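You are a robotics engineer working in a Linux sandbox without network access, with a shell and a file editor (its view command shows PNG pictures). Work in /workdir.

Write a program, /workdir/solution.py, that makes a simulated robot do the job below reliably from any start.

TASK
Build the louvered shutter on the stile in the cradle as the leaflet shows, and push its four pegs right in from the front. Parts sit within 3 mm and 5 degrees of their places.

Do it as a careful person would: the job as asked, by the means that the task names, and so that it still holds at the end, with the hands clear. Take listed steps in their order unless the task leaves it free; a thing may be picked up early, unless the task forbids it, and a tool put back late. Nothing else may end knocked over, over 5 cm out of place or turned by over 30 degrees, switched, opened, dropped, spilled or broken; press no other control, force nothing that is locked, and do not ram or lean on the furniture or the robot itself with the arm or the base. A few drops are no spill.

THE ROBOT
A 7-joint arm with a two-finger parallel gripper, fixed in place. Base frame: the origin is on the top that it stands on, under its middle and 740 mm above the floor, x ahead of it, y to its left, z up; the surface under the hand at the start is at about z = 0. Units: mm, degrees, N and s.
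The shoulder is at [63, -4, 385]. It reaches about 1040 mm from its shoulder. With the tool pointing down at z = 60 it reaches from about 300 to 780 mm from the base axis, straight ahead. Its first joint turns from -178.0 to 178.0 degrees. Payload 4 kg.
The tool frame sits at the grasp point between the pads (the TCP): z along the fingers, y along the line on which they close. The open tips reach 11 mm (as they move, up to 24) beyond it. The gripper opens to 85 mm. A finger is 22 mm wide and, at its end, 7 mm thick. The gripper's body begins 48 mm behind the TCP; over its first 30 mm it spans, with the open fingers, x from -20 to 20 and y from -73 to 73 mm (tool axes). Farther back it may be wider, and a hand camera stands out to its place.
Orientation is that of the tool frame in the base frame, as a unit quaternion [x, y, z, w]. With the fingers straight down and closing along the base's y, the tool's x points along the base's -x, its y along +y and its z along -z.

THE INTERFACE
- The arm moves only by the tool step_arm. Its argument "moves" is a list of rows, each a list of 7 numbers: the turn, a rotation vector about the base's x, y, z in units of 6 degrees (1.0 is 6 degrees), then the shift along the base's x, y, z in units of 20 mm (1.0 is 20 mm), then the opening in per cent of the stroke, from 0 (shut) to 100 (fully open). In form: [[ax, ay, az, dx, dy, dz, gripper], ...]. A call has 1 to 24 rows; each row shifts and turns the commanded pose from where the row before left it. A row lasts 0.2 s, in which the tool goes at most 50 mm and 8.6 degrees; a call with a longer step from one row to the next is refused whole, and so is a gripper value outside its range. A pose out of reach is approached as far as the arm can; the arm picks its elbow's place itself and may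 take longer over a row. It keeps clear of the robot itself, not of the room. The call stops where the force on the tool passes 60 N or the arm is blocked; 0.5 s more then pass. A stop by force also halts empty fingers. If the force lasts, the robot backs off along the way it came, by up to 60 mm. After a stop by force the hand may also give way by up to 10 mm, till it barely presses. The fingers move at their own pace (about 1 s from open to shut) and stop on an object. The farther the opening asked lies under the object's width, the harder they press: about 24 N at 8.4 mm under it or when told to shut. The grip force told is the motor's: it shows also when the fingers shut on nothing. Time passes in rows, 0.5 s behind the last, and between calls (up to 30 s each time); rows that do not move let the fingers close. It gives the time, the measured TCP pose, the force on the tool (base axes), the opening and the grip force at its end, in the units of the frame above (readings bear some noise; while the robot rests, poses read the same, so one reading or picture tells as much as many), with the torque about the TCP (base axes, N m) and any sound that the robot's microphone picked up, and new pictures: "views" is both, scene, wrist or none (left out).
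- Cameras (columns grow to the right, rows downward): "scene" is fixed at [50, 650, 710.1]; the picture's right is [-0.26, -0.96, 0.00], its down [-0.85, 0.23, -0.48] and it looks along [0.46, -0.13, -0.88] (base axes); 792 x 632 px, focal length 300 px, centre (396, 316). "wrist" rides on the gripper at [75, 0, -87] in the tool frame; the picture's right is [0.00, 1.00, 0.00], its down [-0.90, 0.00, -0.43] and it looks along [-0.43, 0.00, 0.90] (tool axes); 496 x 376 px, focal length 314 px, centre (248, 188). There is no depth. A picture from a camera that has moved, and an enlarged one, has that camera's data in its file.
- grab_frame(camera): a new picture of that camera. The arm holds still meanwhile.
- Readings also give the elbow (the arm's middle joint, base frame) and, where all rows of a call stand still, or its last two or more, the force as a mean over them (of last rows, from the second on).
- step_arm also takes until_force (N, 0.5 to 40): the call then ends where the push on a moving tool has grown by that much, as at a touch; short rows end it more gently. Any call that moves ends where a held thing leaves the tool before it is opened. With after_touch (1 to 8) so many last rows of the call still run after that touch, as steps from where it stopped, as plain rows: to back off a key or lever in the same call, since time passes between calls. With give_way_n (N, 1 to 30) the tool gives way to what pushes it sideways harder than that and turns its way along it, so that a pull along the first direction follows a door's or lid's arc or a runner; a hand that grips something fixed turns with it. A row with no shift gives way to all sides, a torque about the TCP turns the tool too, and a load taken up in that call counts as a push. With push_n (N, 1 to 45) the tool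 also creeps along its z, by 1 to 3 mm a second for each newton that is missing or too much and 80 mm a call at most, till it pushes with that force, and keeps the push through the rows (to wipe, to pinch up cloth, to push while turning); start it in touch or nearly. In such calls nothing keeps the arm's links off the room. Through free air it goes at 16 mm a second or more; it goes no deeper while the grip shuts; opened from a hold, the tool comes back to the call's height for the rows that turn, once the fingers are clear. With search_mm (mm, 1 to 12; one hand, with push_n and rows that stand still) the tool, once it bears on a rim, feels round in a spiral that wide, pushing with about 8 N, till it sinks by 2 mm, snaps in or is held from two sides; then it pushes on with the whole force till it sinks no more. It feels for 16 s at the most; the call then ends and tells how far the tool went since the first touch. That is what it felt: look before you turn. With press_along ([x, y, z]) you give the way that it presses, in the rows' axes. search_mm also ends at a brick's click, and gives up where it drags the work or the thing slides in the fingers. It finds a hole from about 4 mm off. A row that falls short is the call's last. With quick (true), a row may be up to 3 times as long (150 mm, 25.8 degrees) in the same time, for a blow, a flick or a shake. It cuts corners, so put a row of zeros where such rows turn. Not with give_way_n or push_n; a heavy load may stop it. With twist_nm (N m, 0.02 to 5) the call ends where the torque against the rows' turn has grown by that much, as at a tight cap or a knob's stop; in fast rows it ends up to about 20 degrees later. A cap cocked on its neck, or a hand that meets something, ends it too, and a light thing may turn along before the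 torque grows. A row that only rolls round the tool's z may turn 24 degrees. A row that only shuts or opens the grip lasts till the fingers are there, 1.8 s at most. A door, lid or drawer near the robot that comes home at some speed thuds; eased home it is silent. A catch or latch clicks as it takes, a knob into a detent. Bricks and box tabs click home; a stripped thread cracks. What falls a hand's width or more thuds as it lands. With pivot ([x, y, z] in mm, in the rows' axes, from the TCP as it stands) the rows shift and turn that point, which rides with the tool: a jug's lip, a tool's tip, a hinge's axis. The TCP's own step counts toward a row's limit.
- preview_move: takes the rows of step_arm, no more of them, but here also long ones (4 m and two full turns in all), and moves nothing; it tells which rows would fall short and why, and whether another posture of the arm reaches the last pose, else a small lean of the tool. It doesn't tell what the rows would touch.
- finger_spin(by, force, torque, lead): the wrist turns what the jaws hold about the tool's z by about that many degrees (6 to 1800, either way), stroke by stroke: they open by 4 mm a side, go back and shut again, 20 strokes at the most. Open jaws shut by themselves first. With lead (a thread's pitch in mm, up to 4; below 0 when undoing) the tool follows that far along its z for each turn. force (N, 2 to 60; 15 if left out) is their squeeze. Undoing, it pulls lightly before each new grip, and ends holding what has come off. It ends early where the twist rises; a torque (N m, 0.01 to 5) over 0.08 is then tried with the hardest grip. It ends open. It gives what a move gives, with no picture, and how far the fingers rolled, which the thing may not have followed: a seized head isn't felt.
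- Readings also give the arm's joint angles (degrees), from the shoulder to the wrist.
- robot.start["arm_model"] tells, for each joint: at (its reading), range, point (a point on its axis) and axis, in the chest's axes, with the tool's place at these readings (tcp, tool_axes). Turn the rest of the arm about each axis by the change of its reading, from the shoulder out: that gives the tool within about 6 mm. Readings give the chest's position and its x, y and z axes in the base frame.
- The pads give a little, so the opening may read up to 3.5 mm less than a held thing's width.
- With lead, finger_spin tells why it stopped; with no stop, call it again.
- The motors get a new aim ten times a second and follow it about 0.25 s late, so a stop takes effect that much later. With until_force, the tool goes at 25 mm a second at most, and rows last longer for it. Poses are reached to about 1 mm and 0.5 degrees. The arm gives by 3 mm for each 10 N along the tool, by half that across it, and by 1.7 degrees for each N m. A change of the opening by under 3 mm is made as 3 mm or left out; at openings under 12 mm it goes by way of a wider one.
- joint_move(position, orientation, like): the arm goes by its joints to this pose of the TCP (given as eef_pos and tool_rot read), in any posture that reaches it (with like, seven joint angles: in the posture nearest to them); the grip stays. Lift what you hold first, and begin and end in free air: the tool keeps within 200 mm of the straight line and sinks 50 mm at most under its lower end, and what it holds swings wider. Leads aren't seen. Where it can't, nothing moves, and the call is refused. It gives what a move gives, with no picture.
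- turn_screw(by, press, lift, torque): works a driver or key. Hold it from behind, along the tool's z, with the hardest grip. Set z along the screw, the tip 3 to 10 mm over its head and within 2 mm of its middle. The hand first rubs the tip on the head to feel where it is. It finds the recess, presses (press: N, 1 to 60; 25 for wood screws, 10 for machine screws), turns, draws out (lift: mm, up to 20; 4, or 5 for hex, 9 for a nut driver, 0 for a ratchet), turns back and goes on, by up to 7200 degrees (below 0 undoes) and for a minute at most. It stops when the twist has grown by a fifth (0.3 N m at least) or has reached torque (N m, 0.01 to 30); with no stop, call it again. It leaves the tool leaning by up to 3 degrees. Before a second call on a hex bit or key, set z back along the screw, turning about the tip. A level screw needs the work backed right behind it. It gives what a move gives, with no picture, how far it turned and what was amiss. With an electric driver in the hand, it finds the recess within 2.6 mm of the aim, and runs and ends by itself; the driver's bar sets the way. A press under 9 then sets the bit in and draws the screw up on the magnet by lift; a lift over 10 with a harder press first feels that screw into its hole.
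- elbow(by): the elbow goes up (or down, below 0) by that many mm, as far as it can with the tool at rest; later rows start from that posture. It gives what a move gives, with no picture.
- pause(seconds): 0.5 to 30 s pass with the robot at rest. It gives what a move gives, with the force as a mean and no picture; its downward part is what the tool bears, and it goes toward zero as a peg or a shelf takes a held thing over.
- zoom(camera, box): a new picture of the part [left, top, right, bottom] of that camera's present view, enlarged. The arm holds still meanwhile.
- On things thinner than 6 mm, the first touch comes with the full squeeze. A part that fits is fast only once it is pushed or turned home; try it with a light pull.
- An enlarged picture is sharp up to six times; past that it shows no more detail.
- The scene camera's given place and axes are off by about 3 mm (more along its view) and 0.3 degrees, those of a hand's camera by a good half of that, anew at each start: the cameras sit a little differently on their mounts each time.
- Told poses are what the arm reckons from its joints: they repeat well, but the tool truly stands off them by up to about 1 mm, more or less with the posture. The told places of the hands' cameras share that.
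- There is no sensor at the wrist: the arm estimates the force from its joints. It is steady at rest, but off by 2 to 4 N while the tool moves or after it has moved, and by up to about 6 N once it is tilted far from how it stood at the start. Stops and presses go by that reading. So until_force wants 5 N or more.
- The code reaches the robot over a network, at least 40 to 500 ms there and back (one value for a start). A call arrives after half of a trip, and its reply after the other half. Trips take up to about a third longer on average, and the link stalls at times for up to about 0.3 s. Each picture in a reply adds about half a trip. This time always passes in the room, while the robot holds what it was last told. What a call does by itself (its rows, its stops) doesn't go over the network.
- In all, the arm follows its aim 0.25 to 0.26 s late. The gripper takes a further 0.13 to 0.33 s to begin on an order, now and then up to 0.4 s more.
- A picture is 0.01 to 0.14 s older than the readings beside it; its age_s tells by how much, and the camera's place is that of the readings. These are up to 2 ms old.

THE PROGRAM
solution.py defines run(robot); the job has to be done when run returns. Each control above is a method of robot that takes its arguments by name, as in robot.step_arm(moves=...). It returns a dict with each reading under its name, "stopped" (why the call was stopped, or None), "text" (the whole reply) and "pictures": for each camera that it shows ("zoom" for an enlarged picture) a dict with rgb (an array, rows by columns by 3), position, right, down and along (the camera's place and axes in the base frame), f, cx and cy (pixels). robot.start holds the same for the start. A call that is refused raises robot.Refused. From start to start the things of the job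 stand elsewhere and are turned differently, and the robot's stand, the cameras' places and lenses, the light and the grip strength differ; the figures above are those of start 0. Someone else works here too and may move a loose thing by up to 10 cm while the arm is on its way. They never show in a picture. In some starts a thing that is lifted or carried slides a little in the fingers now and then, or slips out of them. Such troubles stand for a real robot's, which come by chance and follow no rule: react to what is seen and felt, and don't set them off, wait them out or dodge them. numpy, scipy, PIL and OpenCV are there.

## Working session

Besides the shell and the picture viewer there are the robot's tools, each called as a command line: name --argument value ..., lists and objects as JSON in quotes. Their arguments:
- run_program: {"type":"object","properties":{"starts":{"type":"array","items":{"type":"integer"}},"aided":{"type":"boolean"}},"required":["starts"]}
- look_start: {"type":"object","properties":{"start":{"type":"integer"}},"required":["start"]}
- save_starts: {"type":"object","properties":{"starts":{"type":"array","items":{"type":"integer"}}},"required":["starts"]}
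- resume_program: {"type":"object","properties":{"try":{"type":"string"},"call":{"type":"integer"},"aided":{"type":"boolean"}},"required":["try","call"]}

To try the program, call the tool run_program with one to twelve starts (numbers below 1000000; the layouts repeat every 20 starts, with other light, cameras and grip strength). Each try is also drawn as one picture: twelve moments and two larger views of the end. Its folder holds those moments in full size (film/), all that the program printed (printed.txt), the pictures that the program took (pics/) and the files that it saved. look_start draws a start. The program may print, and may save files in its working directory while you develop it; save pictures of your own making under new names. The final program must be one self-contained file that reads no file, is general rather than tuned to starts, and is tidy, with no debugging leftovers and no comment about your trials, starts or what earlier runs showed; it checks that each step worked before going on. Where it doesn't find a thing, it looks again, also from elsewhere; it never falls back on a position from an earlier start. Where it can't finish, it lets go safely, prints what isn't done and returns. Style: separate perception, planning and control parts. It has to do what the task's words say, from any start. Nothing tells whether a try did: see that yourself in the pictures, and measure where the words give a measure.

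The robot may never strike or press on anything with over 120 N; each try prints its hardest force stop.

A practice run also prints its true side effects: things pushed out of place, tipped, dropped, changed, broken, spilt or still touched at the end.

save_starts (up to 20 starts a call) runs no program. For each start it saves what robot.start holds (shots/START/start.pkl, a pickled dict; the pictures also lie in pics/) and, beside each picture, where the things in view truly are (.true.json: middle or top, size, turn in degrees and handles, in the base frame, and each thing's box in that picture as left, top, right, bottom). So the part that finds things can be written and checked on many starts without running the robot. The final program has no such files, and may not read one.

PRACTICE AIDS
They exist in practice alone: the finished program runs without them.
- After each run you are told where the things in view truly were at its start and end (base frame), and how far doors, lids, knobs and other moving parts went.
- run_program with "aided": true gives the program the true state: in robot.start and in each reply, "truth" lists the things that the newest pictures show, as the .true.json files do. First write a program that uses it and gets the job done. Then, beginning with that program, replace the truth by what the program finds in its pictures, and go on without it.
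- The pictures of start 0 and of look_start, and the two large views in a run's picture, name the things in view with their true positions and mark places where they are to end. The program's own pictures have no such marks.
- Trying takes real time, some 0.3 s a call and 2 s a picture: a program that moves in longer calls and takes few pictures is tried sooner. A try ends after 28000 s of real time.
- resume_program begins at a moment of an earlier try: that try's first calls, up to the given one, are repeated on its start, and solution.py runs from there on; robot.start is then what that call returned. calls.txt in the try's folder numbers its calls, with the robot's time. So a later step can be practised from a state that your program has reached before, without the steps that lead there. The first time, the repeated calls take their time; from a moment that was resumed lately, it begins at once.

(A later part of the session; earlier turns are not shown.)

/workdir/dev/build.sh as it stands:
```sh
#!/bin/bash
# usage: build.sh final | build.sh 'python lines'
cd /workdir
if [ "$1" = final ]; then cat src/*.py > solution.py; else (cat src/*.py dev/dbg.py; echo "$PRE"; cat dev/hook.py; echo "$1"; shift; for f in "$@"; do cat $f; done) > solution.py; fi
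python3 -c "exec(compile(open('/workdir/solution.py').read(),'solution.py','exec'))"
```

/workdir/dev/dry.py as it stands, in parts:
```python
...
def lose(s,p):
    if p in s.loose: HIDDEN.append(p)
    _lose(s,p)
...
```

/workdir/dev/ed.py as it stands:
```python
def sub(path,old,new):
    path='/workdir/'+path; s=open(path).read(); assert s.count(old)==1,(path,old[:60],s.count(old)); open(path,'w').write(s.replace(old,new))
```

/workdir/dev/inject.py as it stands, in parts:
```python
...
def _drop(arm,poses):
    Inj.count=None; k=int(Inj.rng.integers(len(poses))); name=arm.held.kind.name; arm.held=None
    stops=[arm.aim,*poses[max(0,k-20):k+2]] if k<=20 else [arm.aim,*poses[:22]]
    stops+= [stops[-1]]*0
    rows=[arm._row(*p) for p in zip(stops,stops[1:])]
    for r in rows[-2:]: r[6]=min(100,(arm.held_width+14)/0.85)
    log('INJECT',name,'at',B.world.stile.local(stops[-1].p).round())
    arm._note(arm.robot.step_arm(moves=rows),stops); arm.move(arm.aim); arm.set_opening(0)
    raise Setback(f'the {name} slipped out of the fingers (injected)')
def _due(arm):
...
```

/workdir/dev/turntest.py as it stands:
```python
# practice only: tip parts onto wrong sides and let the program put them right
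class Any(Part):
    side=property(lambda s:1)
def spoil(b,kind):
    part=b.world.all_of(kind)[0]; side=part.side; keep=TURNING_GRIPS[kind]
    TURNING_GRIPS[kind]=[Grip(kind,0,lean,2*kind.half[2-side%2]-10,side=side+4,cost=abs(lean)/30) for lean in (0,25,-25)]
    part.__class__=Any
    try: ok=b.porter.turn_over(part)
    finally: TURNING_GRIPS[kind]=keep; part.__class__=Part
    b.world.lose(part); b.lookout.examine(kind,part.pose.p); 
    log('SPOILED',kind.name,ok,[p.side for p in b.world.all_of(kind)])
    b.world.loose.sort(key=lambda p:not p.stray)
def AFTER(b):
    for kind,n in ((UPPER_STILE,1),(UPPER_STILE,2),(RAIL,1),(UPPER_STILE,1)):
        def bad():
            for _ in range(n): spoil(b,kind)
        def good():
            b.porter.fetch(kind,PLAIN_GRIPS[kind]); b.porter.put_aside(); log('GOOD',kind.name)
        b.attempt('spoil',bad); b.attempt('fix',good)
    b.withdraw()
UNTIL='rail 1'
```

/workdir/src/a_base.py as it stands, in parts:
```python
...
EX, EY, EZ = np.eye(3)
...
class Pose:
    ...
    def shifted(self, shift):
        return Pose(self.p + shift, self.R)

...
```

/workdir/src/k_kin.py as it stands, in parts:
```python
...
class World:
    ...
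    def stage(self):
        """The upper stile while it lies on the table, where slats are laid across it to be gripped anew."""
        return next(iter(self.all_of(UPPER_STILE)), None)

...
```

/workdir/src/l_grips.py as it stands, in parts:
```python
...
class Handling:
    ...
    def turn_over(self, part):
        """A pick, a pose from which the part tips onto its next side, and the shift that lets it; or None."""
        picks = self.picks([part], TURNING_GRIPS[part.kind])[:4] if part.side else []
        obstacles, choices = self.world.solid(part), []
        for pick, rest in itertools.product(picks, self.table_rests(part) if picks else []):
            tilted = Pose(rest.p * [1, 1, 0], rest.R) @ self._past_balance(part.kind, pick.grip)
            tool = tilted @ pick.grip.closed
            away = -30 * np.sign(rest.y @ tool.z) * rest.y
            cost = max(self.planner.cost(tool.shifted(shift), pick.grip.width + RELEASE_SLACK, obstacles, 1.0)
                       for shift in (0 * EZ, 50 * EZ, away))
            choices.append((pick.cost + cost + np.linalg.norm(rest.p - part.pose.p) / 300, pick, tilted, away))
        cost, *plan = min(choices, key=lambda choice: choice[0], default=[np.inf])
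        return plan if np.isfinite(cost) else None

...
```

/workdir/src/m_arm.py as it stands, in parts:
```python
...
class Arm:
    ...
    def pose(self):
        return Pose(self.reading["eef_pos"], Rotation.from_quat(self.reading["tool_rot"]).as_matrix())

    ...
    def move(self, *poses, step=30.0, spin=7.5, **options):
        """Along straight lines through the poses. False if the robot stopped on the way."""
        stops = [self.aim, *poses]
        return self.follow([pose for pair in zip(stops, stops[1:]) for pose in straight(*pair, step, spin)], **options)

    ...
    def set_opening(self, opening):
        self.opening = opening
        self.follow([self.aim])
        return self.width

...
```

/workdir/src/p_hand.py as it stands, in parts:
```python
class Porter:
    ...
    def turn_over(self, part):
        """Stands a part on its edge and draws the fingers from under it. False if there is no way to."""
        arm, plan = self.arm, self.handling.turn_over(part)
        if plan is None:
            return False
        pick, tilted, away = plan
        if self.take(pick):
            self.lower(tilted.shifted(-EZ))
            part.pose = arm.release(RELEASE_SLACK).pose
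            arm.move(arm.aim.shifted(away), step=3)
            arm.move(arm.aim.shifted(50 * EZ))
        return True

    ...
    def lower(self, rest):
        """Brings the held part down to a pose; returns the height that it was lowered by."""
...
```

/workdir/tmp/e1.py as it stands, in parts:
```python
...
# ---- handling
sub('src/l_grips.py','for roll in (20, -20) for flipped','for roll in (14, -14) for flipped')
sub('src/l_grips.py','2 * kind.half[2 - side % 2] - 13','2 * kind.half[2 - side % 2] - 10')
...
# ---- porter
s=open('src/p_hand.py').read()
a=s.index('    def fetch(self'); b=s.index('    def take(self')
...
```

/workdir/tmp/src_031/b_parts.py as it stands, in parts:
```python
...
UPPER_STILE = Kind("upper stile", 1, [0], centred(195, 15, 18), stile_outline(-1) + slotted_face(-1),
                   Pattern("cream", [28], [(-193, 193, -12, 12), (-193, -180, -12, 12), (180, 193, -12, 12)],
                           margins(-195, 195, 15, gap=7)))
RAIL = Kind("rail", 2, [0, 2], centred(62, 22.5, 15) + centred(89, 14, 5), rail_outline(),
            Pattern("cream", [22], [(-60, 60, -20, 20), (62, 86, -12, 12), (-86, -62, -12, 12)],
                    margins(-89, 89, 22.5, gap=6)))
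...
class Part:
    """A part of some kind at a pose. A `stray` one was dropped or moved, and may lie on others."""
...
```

```bash
cd /workdir; for s in 42 49 52 39; do echo == $s; grep -E "PRINT|SPOIL|GOOD|flank|turnplan|dragplan" runs/032_start$s/log.txt | sed 's/  */ /g;s/upper stile/US/' | cut -c1-75 ; done
```

```text
== 42
[19 47] turnplan US 1 [ 356.7 -144.76 23. ] rv [ -2.64 75.66 -159.31]
[53 141] flank 1 [ 0.1 -1. 0. ] [(0.99, 210), (0.33, 240)]
[53 141] SPOILED US True [3]
[53 141] turnplan US 3 [ 356.7 -144.76 23.34] rv [ 1.84 -52.69 -168.11]
[99 231] GOOD US
[99 231] turnplan US 1 [ 356.7 -144.76 23. ] rv [ -2.64 75.66 -159.31]
[130 300] flank 1 [ 0.1 -1. 0. ] [(0.99, 209), (0.33, 241)]
[130 300] SPOILED US True [3]
[130 300] turnplan US 1 [ 356.7 -144.76 23.34] rv [ 1.84 -52.69 -168.11]
[159 355] SPOILED US True [0]
[177 394] GOOD US
[177 394] turnplan rail 1 None
[186 421] SPOILED rail False [0, 0]
[201 455] GOOD rail
[201 455] turnplan US 1 [ 356.7 -144.76 23. ] rv [ -2.64 75.66 -159.31]
[233 528] flank 1 [ 0.1 -1. 0. ] [(0.99, 209), (0.32, 233)]
[233 528] SPOILED US True [1]
[233 528] turnplan US 1 [ 356.7 -144.76 23.34] rv [ 1.84 -52.69 -168.11]
[264 597] flank 1 [-0.1 1. 0. ] [(0.8, 581), (0.93, 198)]
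[264 597] turnplan US 1 [ 356.7 -144.76 23.34] rv [-34.79 -1.21 3.88]
[294 662] flank 1 [-0.1 1. -0. ] [(0.83, 611), (0.93, 199)]
[294 662] turnplan US 3 [ 356.7 -144.76 23.34] rv [-34.79 -1.21 3.88]
[339 748] GOOD US
[342 753] PRINT calls 342 time 753.1
== 49
[17 48] turnplan US 1 [ 356.5 -144.66 23. ] rv [-49.91 11.52 -24.26]
[51 133] flank 1 [0.4 0.9 0.2] [(1.0, 211), (0.29, 208)]
[51 133] SPOILED US True [1]
[51 133] turnplan US 1 [ 356.5 -144.66 23.34] rv [-34.2 7.9 -25.19]
[100 233] GOOD US
[100 233] turnplan US 1 [ 356.5 -144.66 23. ] rv [-49.91 11.52 -24.26]
[135 312] flank 1 [0.4 0.9 0.2] [(1.0, 209), (0.3, 214)]
[135 312] SPOILED US True [3]
[135 312] turnplan US 1 [ 356.5 -144.66 23.4 ] rv [ 11.29 48.91 147.02]
[167 385] SPOILED US True [0]
[185 422] GOOD US
[185 422] turnplan rail 1 None
[194 449] SPOILED rail False [0, 0]
[217 504] PRINT fix: the rail slipped out of the fingers
[248 586] GOOD rail
[248 586] turnplan US 1 [ 356.5 -144.66 23. ] rv [-49.91 11.52 -24.26]
[285 668] flank 1 [0.4 0.9 0.2] [(1.0, 214), (0.3, 215)]
[285 668] SPOILED US True [3]
[285 668] turnplan US 3 [ 356.5 -144.66 23.34] rv [-34.2 7.9 -25.19]
[320 745] flank 1 [0.4 0.9 0.2] [(1.0, 209), (0.3, 216)]
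[320 745] turnplan US 3 [ 356.5 -144.66 23.34] rv [-34.2 7.9 -25.19]
[370 846] GOOD US
[373 851] PRINT calls 373 time 850.7
== 52
[17 45] turnplan US 1 [ 373.75 -101.78 23. ] rv [-50.61 -5.32 11.2 ]
[31 89] PRINT spoil: the US slipped out of the fingers
[50 136] turnplan US 1 [ 373.75 -101.78 23. ] rv [-50.61 -5.32 11.2 ]
[82 221] flank 1 [-0.2 1. 0. ] [(0.87, 643), (0.94, 209)]
[82 221] SPOILED US True [3]
[82 221] turnplan US 3 [380.1 -79.63 23.34] rv [-34.58 -4.86 15.5 ]
[127 320] GOOD US
[127 320] turnplan US 1 [ 373.75 -101.78 23. ] rv [-50.61 -5.32 11.2 ]
[160 396] flank 1 [-0.2 1. 0. ] [(0.87, 638), (0.95, 207)]
[160 396] SPOILED US True [1]
[160 396] turnplan US 1 [ 373.75 -101.78 23.34] rv [-17.61 167.5 -52.5 ]
[188 458] SPOILED US True [2]
[188 458] turnplan US 2 [ 373.75 -101.78 23. ] rv [128.62 13.52 6.42]
[220 549] flank 1 [ 0.2 -1. -0. ] [(0.99, 217), (0.34, 249)]
[220 549] turnplan US 1 [380.1 -79.63 23.34] rv [ 6.92 -49.23 -157.06]
[264 651] GOOD US
[264 651] turnplan rail 1 None
[272 669] SPOILED rail False [0, 0]
[301 735] GOOD rail
[301 735] turnplan US 1 [ 373.75 -101.78 23. ] rv [-50.61 -5.32 11.2 ]
[335 814] flank 1 [-0.2 1. 0. ] [(0.9, 663), (0.93, 207)]
[335 814] SPOILED US True [1]
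[335 814] turnplan US 1 [380.1 -79.63 23.34] rv [-34.58 -4.86 15.5 ]
[367 887] flank 1 [-0.3 1. 0. ] [(0.88, 649), (0.94, 206)]
[367 887] turnplan US 1 [380.1 -79.63 23.34] rv [-34.58 -4.86 15.5 ]
[399 961] flank 1 [-0.3 1. 0. ] [(0.86, 635), (0.95, 208)]
[399 961] turnplan US 3 [380.1 -79.63 23.34] rv [-34.58 -4.86 15.5 ]
[431 1035] flank 1 [-0.3 1. 0. ] [(0.85, 628), (0.94, 203)]
[431 1035] turnplan US 1 [380.1 -79.63 23.34] rv [-34.58 -4.86 15.5 ]
[476 1132] GOOD US
[479 1138] PRINT calls 479 time 1137.8
== 39
[21 51] turnplan US 1 [ 60.1 -329.9 23. ] rv [-17.47 -65.19 137.27]
[54 134] flank 1 [-0.5 -0.9 0. ] [(0.99, 217), (0.33, 246)]
[54 134] SPOILED US True [3]
[54 134] turnplan US 3 [ 60.1 -329.9 23.34] rv [ 12.09 45.14 144.01]
[100 236] GOOD US
[100 236] turnplan US 1 [ 60.1 -329.9 23. ] rv [-17.47 -65.19 137.27]
[134 321] flank 1 [-0.5 -0.9 -0. ] [(0.99, 220), (0.33, 245)]
[134 321] SPOILED US True [1]
[134 321] turnplan US 1 [ 60.1 -329.9 23.4] rv [ -42.04 -156.91 52.21]
[164 380] SPOILED US True [2]
[164 380] turnplan US 2 [ 60.1 -329.9 23. ] rv [ 39.35 146.84 69.73]
[197 466] flank 1 [ 0.5 0.9 -0. ] [(0.87, 648), (0.91, 203)]
[197 466] turnplan US 3 [ 60.1 -329.9 23.34] rv [-34. 9.11 -29.06]
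[232 548] flank 1 [ 0.5 0.9 -0. ] [(0.86, 642), (0.92, 208)]
[232 548] turnplan US 3 [ 60.1 -329.9 23.34] rv [-34. 9.11 -29.06]
[278 650] GOOD US
[278 650] turnplan rail 1 None
[287 680] SPOILED rail False [0, 0]
[301 707] GOOD rail
[301 707] turnplan US 1 [ 60.1 -329.9 23. ] rv [-17.47 -65.19 137.27]
[336 790] flank 1 [-0.5 -0.9 0. ] [(0.99, 220), (0.34, 251)]
[336 790] SPOILED US True [3]
[336 790] turnplan US 3 [ 60.1 -329.9 23.34] rv [ 12.09 45.14 144.01]
[382 892] GOOD US
[385 898] PRINT calls 385 time 897.6
```

```bash
cd /workdir; sed -n '/^\[335 814\] SPOILED/,$p' runs/032_start52/log.txt | grep -vE "^\[[0-9 ]*\] (travel|flank)" | sed 's/  */ /g;s/upper stile/US/;s/array//g' | cut -c1-150 | head -48
```

```text
[335 814] SPOILED US True [1]
[335 814] turnplan US 1 [380.1 -79.63 23.34] rv [-34.58 -4.86 15.5 ]
[342 826] fit lying US [-0.33 -0.23 -0.15] rv [ 0.24 0.01 -0.07] sup 0.88 end 1.00 n 577
[343 829] feel -0.5 err [ 0.2 0.5 -0.3] F [-1.3 1.7 1.2] T [-0.2, -0.1, 0.37]
[344 831] opening 0 -> 36.0 grip 21.5
[350 841] fit held US [-0.05 -0.06 -0.59] rv [-0.03 0.01 0.14] sup 0.97 end 0.95 n 121
[352 846] feel 0.3 err [-0.2 0.1 0.4] F [-0.7 1.4 -2. ] T [0.01, -0.13, 0.28]
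[353 848] opening 41.0 -> 40.8 grip 0.2
[364 874] fit lying US [ 0.08 0.11 -0. ] rv [-0. -0. 0.01] sup 0.94 end 0.79 n 712
[364 874] stray US [380. -80. 23.] 3 ('[379.55 -72.58 13.56] rv [-88.78 -12.29 12.63]', ([ 0.96, 0.27, -0. ]), ([-0.27, 0.96, 0.01]))
[367 887] turnplan US 1 [380.1 -79.63 23.34] rv [-34.58 -4.86 15.5 ]
[374 899] fit lying US [-0.64 -0.89 -0.11] rv [ 0.01 0.06 -0.14] sup 0.88 end 1.00 n 598
[375 902] feel -0.3 err [-0.1 -0.2 -0.7] F [-1. 2.3 0.2] T [-0.21, -0.09, 0.31]
[376 904] opening 0 -> 36.0 grip 21.3
[382 914] fit held US [-0.04 0.36 -0.52] rv [ 0.12 -0.09 0.27] sup 0.99 end 1.00 n 124
[384 918] feel 0.8 err [-0. -0.1 0.4] F [-0.2 1.6 -2.2] T [-0.02, -0.1, 0.18]
[385 920] opening 41.0 -> 40.8 grip 0.2
[396 948] fit lying US [-0.02 -0.07 -0. ] rv [0.01 0. 0. ] sup 0.85 end 0.80 n 756
[396 948] stray US [380. -80. 23.] 3 ('[378.34 -70.78 13.66] rv [ 16.49 -118.69 -118.67]', ([-0.96, -0.27, 0. ]), ([-0.27, 0.96, 0. ]))
[399 961] turnplan US 3 [380.1 -79.63 23.34] rv [-34.58 -4.86 15.5 ]
[406 973] fit lying US [-0.76 -0.53 0.14] rv [ 0.23 0.07 -0.06] sup 0.86 end 0.99 n 569
[407 976] feel 0.2 err [0.4 0.2 0. ] F [-1.9 0.8 0.5] T [-0.04, -0.15, 0.43]
[408 977] opening 0 -> 36.0 grip 21.9
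[414 987] fit held US [ 0.03 3.98 -1.31] rv [ 0.2 -0.21 -0.22] sup 0.98 end 0.95 n 122
[416 992] feel 0.4 err [ 0.1 -0.1 0.5] F [-1.7 1.5 -1.8] T [0.0, -0.06, 0.32]
[417 994] opening 41.0 -> 40.8 grip 0.1
[428 1021] fit lying US [ 0. 0.11 -0.01] rv [-0.06 0. -0. ] sup 0.95 end 0.82 n 696
[428 1021] stray US [380. -80. 23.] 3 ('[382.61 -72.52 13.46] rv [-88.66 -12.29 12.68]', ([ 0.96, 0.27, -0. ]), ([-0.27, 0.96, 0.01]))
[431 1035] turnplan US 1 [380.1 -79.63 23.34] rv [-34.58 -4.86 15.5 ]
[438 1046] fit lying US [-0.93 -0.4 0.06] rv [-0.56 0.04 -0.01] sup 0.87 end 1.00 n 571
[439 1050] feel 0.5 err [-0. -0.2 0.1] F [-1.8 0.5 0.5] T [0.03, -0.17, 0.45]
[440 1051] opening 0 -> 36.0 grip 22.3
[446 1061] fit held US [-0.04 -0.54 -0.91] rv [ 0.22 -0.06 -0.06] sup 0.99 end 0.95 n 124
[448 1066] feel 0.2 err [-0.2 0.4 0.2] F [-0.4 1.5 -1.8] T [0.02, -0.02, 0.4]
[449 1067] opening 41.0 -> 40.8 grip 0.1
[460 1094] fit lying US [0.02 0.09 1.68] rv [ 0.53 0.14 -0.03] sup 0.91 end 0.74 n 682
[460 1094] stray US [380. -79. 23.] 3 ('[386.1 -93.87 18. ] rv [ -0. -0. -164.01]', ([-0.96, -0.28, 0. ]), ([0., 0., 1.]))
[467 1116] fit lying US [-0.31 0.11 0. ] rv [0. 0. 0.1] sup 0.99 end 0.96 n 369
[468 1119] feel 0.1 err [ 0.7 -0.1 0.1] F [-2.4 1.1 0.7] T [0.16, -0.41, 0.49]
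[469 1121] opening 0 -> 30.0 grip 21.4
[472 1125] fit held US [-0.03 -0.9 -1.74] rv [0.44 0.39 0.16] sup 0.96 end 1.00 n 112
[474 1129] feel 0.1 err [-0.5 -0.2 -0.3] F [-2.1 1.4 -1.1] T [0.04, -0.26, 0.33]
[475 1131] opening 38.0 -> 38.0 grip 0.0
[476 1132] GOOD US
[479 1138] PRINT calls 479 time 1137.8
```

```bash
cd /workdir; python3 - <<'E'
import sys; sys.path.insert(0,'dev')
from ed import sub
sub('src/l_grips.py','away = -30 * np.sign','away = -52 * np.sign')
sub('src/p_hand.py','''            arm.move(arm.aim.shifted(away), step=3)
''','''            arm.move(arm.aim.shifted(0.15 * away), step=3)
            arm.move(arm.aim.shifted(0.85 * away), step=45)
''')
sub('src/p_hand.py','"""Stands a part on its edge and draws the fingers from under it. False if there is no way to."""','"""Stands a part on its edge and whisks the fingers from under it. False if there is no way to."""')
sub('dev/turntest.py','((UPPER_STILE,1),(UPPER_STILE,2),(RAIL,1),(UPPER_STILE,1))','((UPPER_STILE,1),)*4')
E
dev/build.sh 'pass' dev/turntest.py
```

```text
(no output)
```

run_program --starts '[42,52]'

```text
start 42: the program ran to its end; ended at 786 s after 366 calls; force stops 0; side effects: none; picture: runs/033_start42/film.png
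truly, at the start (base frame, mm): upper shutter stile middle [245.0, -168.0, 18.0], turned -174.0 degrees; tenoned shutter rail middle [474.0, 578.0, 15.0], turned 86.0 degrees; tenoned shutter rail middle [436.0, 670.0, 15.0], turned 91.0 degrees; louver slat middle [400.0, -74.0, 12.0], turned 100.0 degrees; louver slat middle [470.0, -7.0, 15.0], turned 89.0 degrees; louver slat middle [489.0, 86.0, 15.0], turned 91.0 degrees; louver slat middle [470.0, 144.0, 15.0], turned 89.0 degrees; louver slat middle [478.0, 201.0, 15.0], turned 90.0 degrees; louver slat middle [478.0, 262.0, 15.0], turned 96.0 degrees; louver slat middle [483.0, 328.0, 15.0], turned 89.0 degrees; louver slat middle [475.0, 384.0, 15.0], turned 87.0 degrees; louver slat middle [484.0, 446.0, 15.0], turned 88.0 degrees; louver slat middle [475.0, 514.0, 15.0], turned 88.0 degrees; square walnut peg middle [270.0, 517.0, 8.0], turned 134.0 degrees; square walnut peg middle [357.0, 519.0, 8.0], turned 71.0 degrees; square walnut peg middle [234.0, 576.0, 8.0], turned 66.0 degrees
truly, at the end (base frame, mm): upper shutter stile middle [357.0, -146.0, 18.0], turned -176.0 degrees; tenoned shutter rail middle [474.0, 578.0, 15.0], turned 86.0 degrees; tenoned shutter rail middle [436.0, 670.0, 15.0], turned 91.0 degrees; louver slat middle [400.0, -74.0, 12.0], turned 100.0 degrees; louver slat middle [470.0, -7.0, 15.0], turned 89.0 degrees; louver slat middle [489.0, 86.0, 15.0], turned 91.0 degrees; louver slat middle [470.0, 144.0, 15.0], turned 89.0 degrees; louver slat middle [478.0, 201.0, 15.0], turned 90.0 degrees; louver slat middle [478.0, 262.0, 15.0], turned 96.0 degrees; louver slat middle [483.0, 328.0, 15.0], turned 89.0 degrees; louver slat middle [475.0, 384.0, 15.0], turned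 87.0 degrees; louver slat middle [484.0, 446.0, 15.0], turned 88.0 degrees; louver slat middle [475.0, 514.0, 15.0], turned 88.0 degrees; square walnut peg middle [270.0, 517.0, 8.0], turned 134.0 degrees; square walnut peg middle [357.0, 519.0, 8.0], turned 71.0 degrees; square walnut peg middle [234.0, 576.0, 8.0], turned 66.0 degrees
fix: the upper stile slipped out of the fingers
calls 366 time 786.1

start 52: the program ran to its end; ended at 1182 s after 507 calls; force stops 0; side effects: none; picture: runs/033_start52/film.png
truly, at the start (base frame, mm): upper shutter stile middle [314.0, -104.0, 18.0], turned -158.0 degrees; tenoned shutter rail middle [462.0, 698.0, 15.0], turned 83.0 degrees; tenoned shutter rail middle [446.0, 786.0, 15.0], turned 80.0 degrees; louver slat middle [351.0, 30.0, 9.0], turned 95.0 degrees; louver slat middle [463.0, 111.0, 15.0], turned 92.0 degrees; louver slat middle [462.0, 179.0, 15.0], turned 90.0 degrees; louver slat middle [452.0, 238.0, 15.0], turned 87.0 degrees; louver slat middle [447.0, 294.0, 15.0], turned 92.0 degrees; louver slat middle [452.0, 362.0, 15.0], turned 94.0 degrees; louver slat middle [464.0, 417.0, 15.0], turned 90.0 degrees; louver slat middle [446.0, 480.0, 15.0], turned 88.0 degrees; louver slat middle [482.0, 540.0, 15.0], turned 87.0 degrees; louver slat middle [463.0, 602.0, 15.0], turned 92.0 degrees; square walnut peg middle [226.0, 530.0, 8.0], turned -27.0 degrees; square walnut peg middle [341.0, 589.0, 8.0], turned 97.0 degrees; square walnut peg middle [251.0, 652.0, 8.0], turned 101.0 degrees
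truly, at the end (base frame, mm): upper shutter stile middle [373.0, -101.0, 18.0], turned -168.0 degrees; tenoned shutter rail middle [462.0, 698.0, 15.0], turned 83.0 degrees; tenoned shutter rail middle [446.0, 786.0, 15.0], turned 80.0 degrees; louver slat middle [351.0, 30.0, 9.0], turned 95.0 degrees; louver slat middle [463.0, 111.0, 15.0], turned 92.0 degrees; louver slat middle [462.0, 179.0, 15.0], turned 90.0 degrees; louver slat middle [452.0, 238.0, 15.0], turned 87.0 degrees; louver slat middle [447.0, 294.0, 15.0], turned 92.0 degrees; louver slat middle [452.0, 362.0, 15.0], turned 94.0 degrees; louver slat middle [464.0, 417.0, 15.0], turned 90.0 degrees; louver slat middle [446.0, 480.0, 15.0], turned 88.0 degrees; louver slat middle [482.0, 540.0, 15.0], turned 87.0 degrees; louver slat middle [463.0, 602.0, 15.0], turned 92.0 degrees; square walnut peg middle [226.0, 530.0, 8.0], turned -27.0 degrees; square walnut peg middle [341.0, 589.0, 8.0], turned 97.0 degrees; square walnut peg middle [251.0, 652.0, 8.0], turned 101.0 degrees
calls 507 time 1181.2
```

```bash
cd /workdir; for s in 42 52; do echo == $s; grep -E "PRINT|SPOIL|GOOD|flank|stray" runs/033_start$s/log.txt | sed 's/  */ /g;s/upper stile/US/' | cut -c1-75 ; done
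```

```text
== 42
[50 125] stray US [ 357. -145. 23.] 3 ('[ 355.73 -150.72 15.29] rv [ -4.96 
[52 139] flank 1 [ 0.1 -1. 0. ] [(0.99, 211), (0.33, 239)]
[52 139] SPOILED US True [1]
[81 193] stray US [ 357. -144. 24.] 3 ('[ 357.23 -161.88 18. ] rv [0. 0. 4.
[98 230] GOOD US
[128 285] stray US [ 357. -145. 23.] 3 ('[ 356.26 -149.5 15.05] rv [ -4.45 
[130 300] flank 1 [ 0.1 -1. 0. ] [(0.99, 209), (0.33, 240)]
[130 300] SPOILED US True [1]
[160 354] stray US [ 357. -145. 23.] 3 ('[ 356. -161.79 18. ] rv [ -0. -0. 
[170 380] PRINT fix: the US slipped out of the fingers
[191 426] stray US [ 358. -169. 18.] 3 ('[ 358.38 -168.17 18. ] rv [0. 0. 2
[208 464] GOOD US
[238 519] stray US [ 357. -145. 23.] 3 ('[ 355.92 -148.05 15.14] rv [ -4.13
[240 533] flank 1 [ 0.1 -1. 0. ] [(0.99, 209), (0.34, 246)]
[240 533] SPOILED US True [1]
[269 588] stray US [ 357. -145. 23.] 3 ('[ 357.21 -162.85 18. ] rv [ -0. -0
[285 623] GOOD US
[315 678] stray US [ 357. -145. 23.] 3 ('[ 356.69 -153.83 15.03] rv [89.74 
[317 693] flank 1 [ 0.1 -1. 0. ] [(0.99, 214), (0.33, 239)]
[317 693] SPOILED US True [3]
[347 746] stray US [ 357. -145. 23.] 3 ('[ 356.88 -162.81 18. ] rv [ -0. -0
[363 781] GOOD US
[366 786] PRINT calls 366 time 786.1
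== 52
[50 132] stray US [ 374. -102. 23.] 3 ('[ 376.86 -110.07 13.37] rv [ -13.2 
[53 148] flank 1 [ 0.2 -1. -0. ] [(0.99, 221), (0.34, 249)]
[53 148] SPOILED US True [1]
[83 210] stray US [ 373. -102. 23.] 3 ('[ 378.06 -120.72 18. ] rv [ 0. 0. 1
[99 251] GOOD US
[130 315] stray US [ 374. -102. 23.] 3 ('[ 377.25 -109.49 13.67] rv [89.76 
[133 330] flank 1 [ 0.2 -1. -0. ] [(1.0, 222), (0.34, 253)]
[133 330] SPOILED US True [3]
[163 393] stray US [ 373. -102. 23.] 3 ('[372.87 -93.82 13.82] rv [-88.57 -
[166 407] flank 1 [-0.2 1. 0. ] [(0.88, 653), (0.94, 206)]
[196 467] stray US [ 373. -102. 23.] 3 ('[372.73 -94.05 13.73] rv [ 12.79 -
[199 482] flank 1 [-0.2 1. 0. ] [(0.88, 649), (0.95, 210)]
[229 543] stray US [ 374. -101. 23.] 3 ('[ 379.13 -120.36 18. ] rv [ -0. -0
[245 582] GOOD US
[276 646] stray US [ 374. -102. 23.] 3 ('[ 377.18 -110.11 13.51] rv [ -13.6
[279 662] flank 1 [ 0.2 -1. -0. ] [(0.99, 217), (0.33, 243)]
[279 662] SPOILED US True [1]
[309 725] stray US [ 374. -102. 23.] 3 ('[373.04 -94.23 13.92] rv [ 12.74 -
[312 740] flank 1 [-0.2 1. 0. ] [(0.87, 647), (0.95, 213)]
[342 800] stray US [ 374. -101. 23.] 3 ('[373.39 -94.61 14. ] rv [-88.6 -9.
[345 816] flank 1 [-0.2 1. 0. ] [(0.88, 647), (0.95, 207)]
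[375 876] stray US [ 374. -102. 23.] 3 ('[ 378.53 -121.03 18. ] rv [ 0. 0. 
[391 917] GOOD US
[422 980] stray US [ 374. -102. 23.] 3 ('[ 376.75 -106.78 13.88] rv [ -12.8
[425 996] flank 1 [ 0.2 -1. -0. ] [(0.99, 218), (0.33, 245)]
[425 996] SPOILED US True [1]
[455 1060] stray US [ 374. -101. 23.] 3 ('[372.75 -94.37 14.07] rv [ 12.86 
[458 1075] flank 1 [-0.2 1. 0. ] [(0.87, 643), (0.93, 209)]
[488 1136] stray US [ 374. -102. 23.] 3 ('[ 378.61 -119.6 18. ] rv [ -0. -0
[504 1176] GOOD US
[507 1181] PRINT calls 507 time 1181.2
```

```bash
cd /workdir; python3 - <<'E'
import sys; sys.path.insert(0,'dev')
from ed import sub
sub('src/p_hand.py','self.lower(tilted.shifted(-EZ))','self.lower(tilted.shifted(-3 * EZ))')
sub('dev/turntest.py','((UPPER_STILE,1),)*4','((UPPER_STILE,1),)*3')
E
dev/build.sh 'pass' dev/turntest.py; export OMP_NUM_THREADS=1; (nohup python3 dev/dry.py 0.2 21 $(seq 0 19) > tmp/dry_a.txt 2>&1 &)
```

```text
(no output)
```

run_program --starts '[52]'

```text
start 52: the program ran to its end; ended at 704 s after 290 calls; force stops 0; side effects: none; picture: runs/034_start52/film.png
truly, at the start (base frame, mm): upper shutter stile middle [314.0, -104.0, 18.0], turned -158.0 degrees; tenoned shutter rail middle [462.0, 698.0, 15.0], turned 83.0 degrees; tenoned shutter rail middle [446.0, 786.0, 15.0], turned 80.0 degrees; louver slat middle [351.0, 30.0, 9.0], turned 95.0 degrees; louver slat middle [463.0, 111.0, 15.0], turned 92.0 degrees; louver slat middle [462.0, 179.0, 15.0], turned 90.0 degrees; louver slat middle [452.0, 238.0, 15.0], turned 87.0 degrees; louver slat middle [447.0, 294.0, 15.0], turned 92.0 degrees; louver slat middle [452.0, 362.0, 15.0], turned 94.0 degrees; louver slat middle [464.0, 417.0, 15.0], turned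 90.0 degrees; louver slat middle [446.0, 480.0, 15.0], turned 88.0 degrees; louver slat middle [482.0, 540.0, 15.0], turned 87.0 degrees; louver slat middle [463.0, 602.0, 15.0], turned 92.0 degrees; square walnut peg middle [226.0, 530.0, 8.0], turned -27.0 degrees; square walnut peg middle [341.0, 589.0, 8.0], turned 97.0 degrees; square walnut peg middle [251.0, 652.0, 8.0], turned 101.0 degrees
truly, at the end (base frame, mm): upper shutter stile middle [373.0, -100.0, 18.0], turned -168.0 degrees; tenoned shutter rail middle [462.0, 698.0, 15.0], turned 83.0 degrees; tenoned shutter rail middle [446.0, 786.0, 15.0], turned 80.0 degrees; louver slat middle [351.0, 30.0, 9.0], turned 95.0 degrees; louver slat middle [463.0, 111.0, 15.0], turned 92.0 degrees; louver slat middle [462.0, 179.0, 15.0], turned 90.0 degrees; louver slat middle [452.0, 238.0, 15.0], turned 87.0 degrees; louver slat middle [447.0, 294.0, 15.0], turned 92.0 degrees; louver slat middle [452.0, 362.0, 15.0], turned 94.0 degrees; louver slat middle [464.0, 417.0, 15.0], turned 90.0 degrees; louver slat middle [446.0, 480.0, 15.0], turned 88.0 degrees; louver slat middle [482.0, 540.0, 15.0], turned 87.0 degrees; louver slat middle [463.0, 602.0, 15.0], turned 92.0 degrees; square walnut peg middle [226.0, 530.0, 8.0], turned -27.0 degrees; square walnut peg middle [341.0, 589.0, 8.0], turned 97.0 degrees; square walnut peg middle [251.0, 652.0, 8.0], turned 101.0 degrees
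spoil: the upper stile slipped out of the fingers
calls 290 time 703.1
```

```bash
cd /workdir; for s in 52; do echo == $s; grep -E "PRINT|SPOIL|GOOD|stray|STOP" runs/034_start$s/log.txt | sed 's/  */ /g;s/upper stile/US/' | cut -c1-75 ; done; grep -B1 "opening 41" runs/034_start52/log.txt | grep feel; grep LAYOUT tmp/dry_a.txt | tr '\n' ';'
```

```text
== 52
[30 90] STOP stopped in row 3: the held thing left the tool; the commanded 
[30 90] PRINT spoil: the US slipped out of the fingers
[48 138] stray US [ 317. -109. 18.] 3 ('[ 317.41 -107.6 18. ] rv [ -0. -0. 
[78 213] stray US [ 374. -102. 22.] 3 ('[ 377.83 -110.69 13.66] rv [ -13.07
[81 229] SPOILED US True [1]
[111 292] stray US [ 374. -102. 22.] 3 ('[ 378.72 -119.93 16.07] rv [ -0.25
[127 332] GOOD US
[158 396] stray US [ 374. -101. 22.] 3 ('[ 376.98 -110.97 13.65] rv [89.5 1
[161 411] SPOILED US True [3]
[191 474] stray US [ 373. -102. 23.] 3 ('[ 378.69 -119.27 18. ] rv [ 0. 0. 
[207 514] GOOD US
[238 579] stray US [ 374. -102. 22.] 3 ('[ 376.45 -106.87 13.57] rv [90.31 
[241 594] SPOILED US True [3]
[271 658] stray US [ 374. -102. 23.] 3 ('[ 378.69 -118.63 18. ] rv [ -0. -0
[287 698] GOOD US
[290 703] PRINT calls 290 time 703.1
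[98 263] feel 1.4 err [-0.2 -0.   1.7] F [-0.6  1.4  4. ] T [-0.24, -0.16, 0.22]
[178 445] feel 2.3 err [-0.4 -0.2  2.2] F [-0.6  0.5  6.7] T [-0.35, 0.13, 0.17]
[258 628] feel 2.5 err [ 0.1 -0.   2. ] F [-0.6  1.9  4.7] T [-0.06, 0.16, 0.02]
LAYOUT 0 OK 39s 578;LAYOUT 1 OK 47s 674;LAYOUT 2 OK 34s 527;LAYOUT 3 OK 41s 605;LAYOUT 4 OK 42s 557;LAYOUT 5 OK 52s 662;LAYOUT 6 OK 42s 587;LAYOUT 7 OK 51s 684;LAYOUT 8 OK 46s 620;LAYOUT 9 OK 45s 592;LAYOUT 10 OK 37s 634;LAYOUT 11 OK 42s 588;LAYOUT 12 OK 48s 692;LAYOUT 13 OK 43s 593;LAYOUT 14 OK 54s 659;LAYOUT 15 OK 39s 581;LAYOUT 16 OK 55s 755;LAYOUT 17 OK 53s 710;LAYOUT 18 OK 41s 601;LAYOUT 19 OK 47s 676;
```

```bash
cd /workdir; cp -r src tmp/src_034; python3 - <<'E'
import sys; sys.path.insert(0,'dev')
from ed import sub
sub('dev/inject.py',"name=arm.held.kind.name; arm.held=None","name=arm.held.kind.name; held=arm.held; arm.held=None")
sub('dev/inject.py',"arm.set_opening(0)\n","arm.set_opening(0); B.world.lose(Part(held.kind,arm.pose@held.pose))\n")
E
dev/build.sh "SEED=7; PDROP={'slat':0.12,'rail':0.3,'upper stile':0.4,'peg':0.25}" dev/inject.py; export OMP_NUM_THREADS=1; (nohup python3 dev/dry.py 0.3 22 $(seq 0 19) > tmp/dry_b.txt 2>&1 &)
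```

```text
(no output)
```

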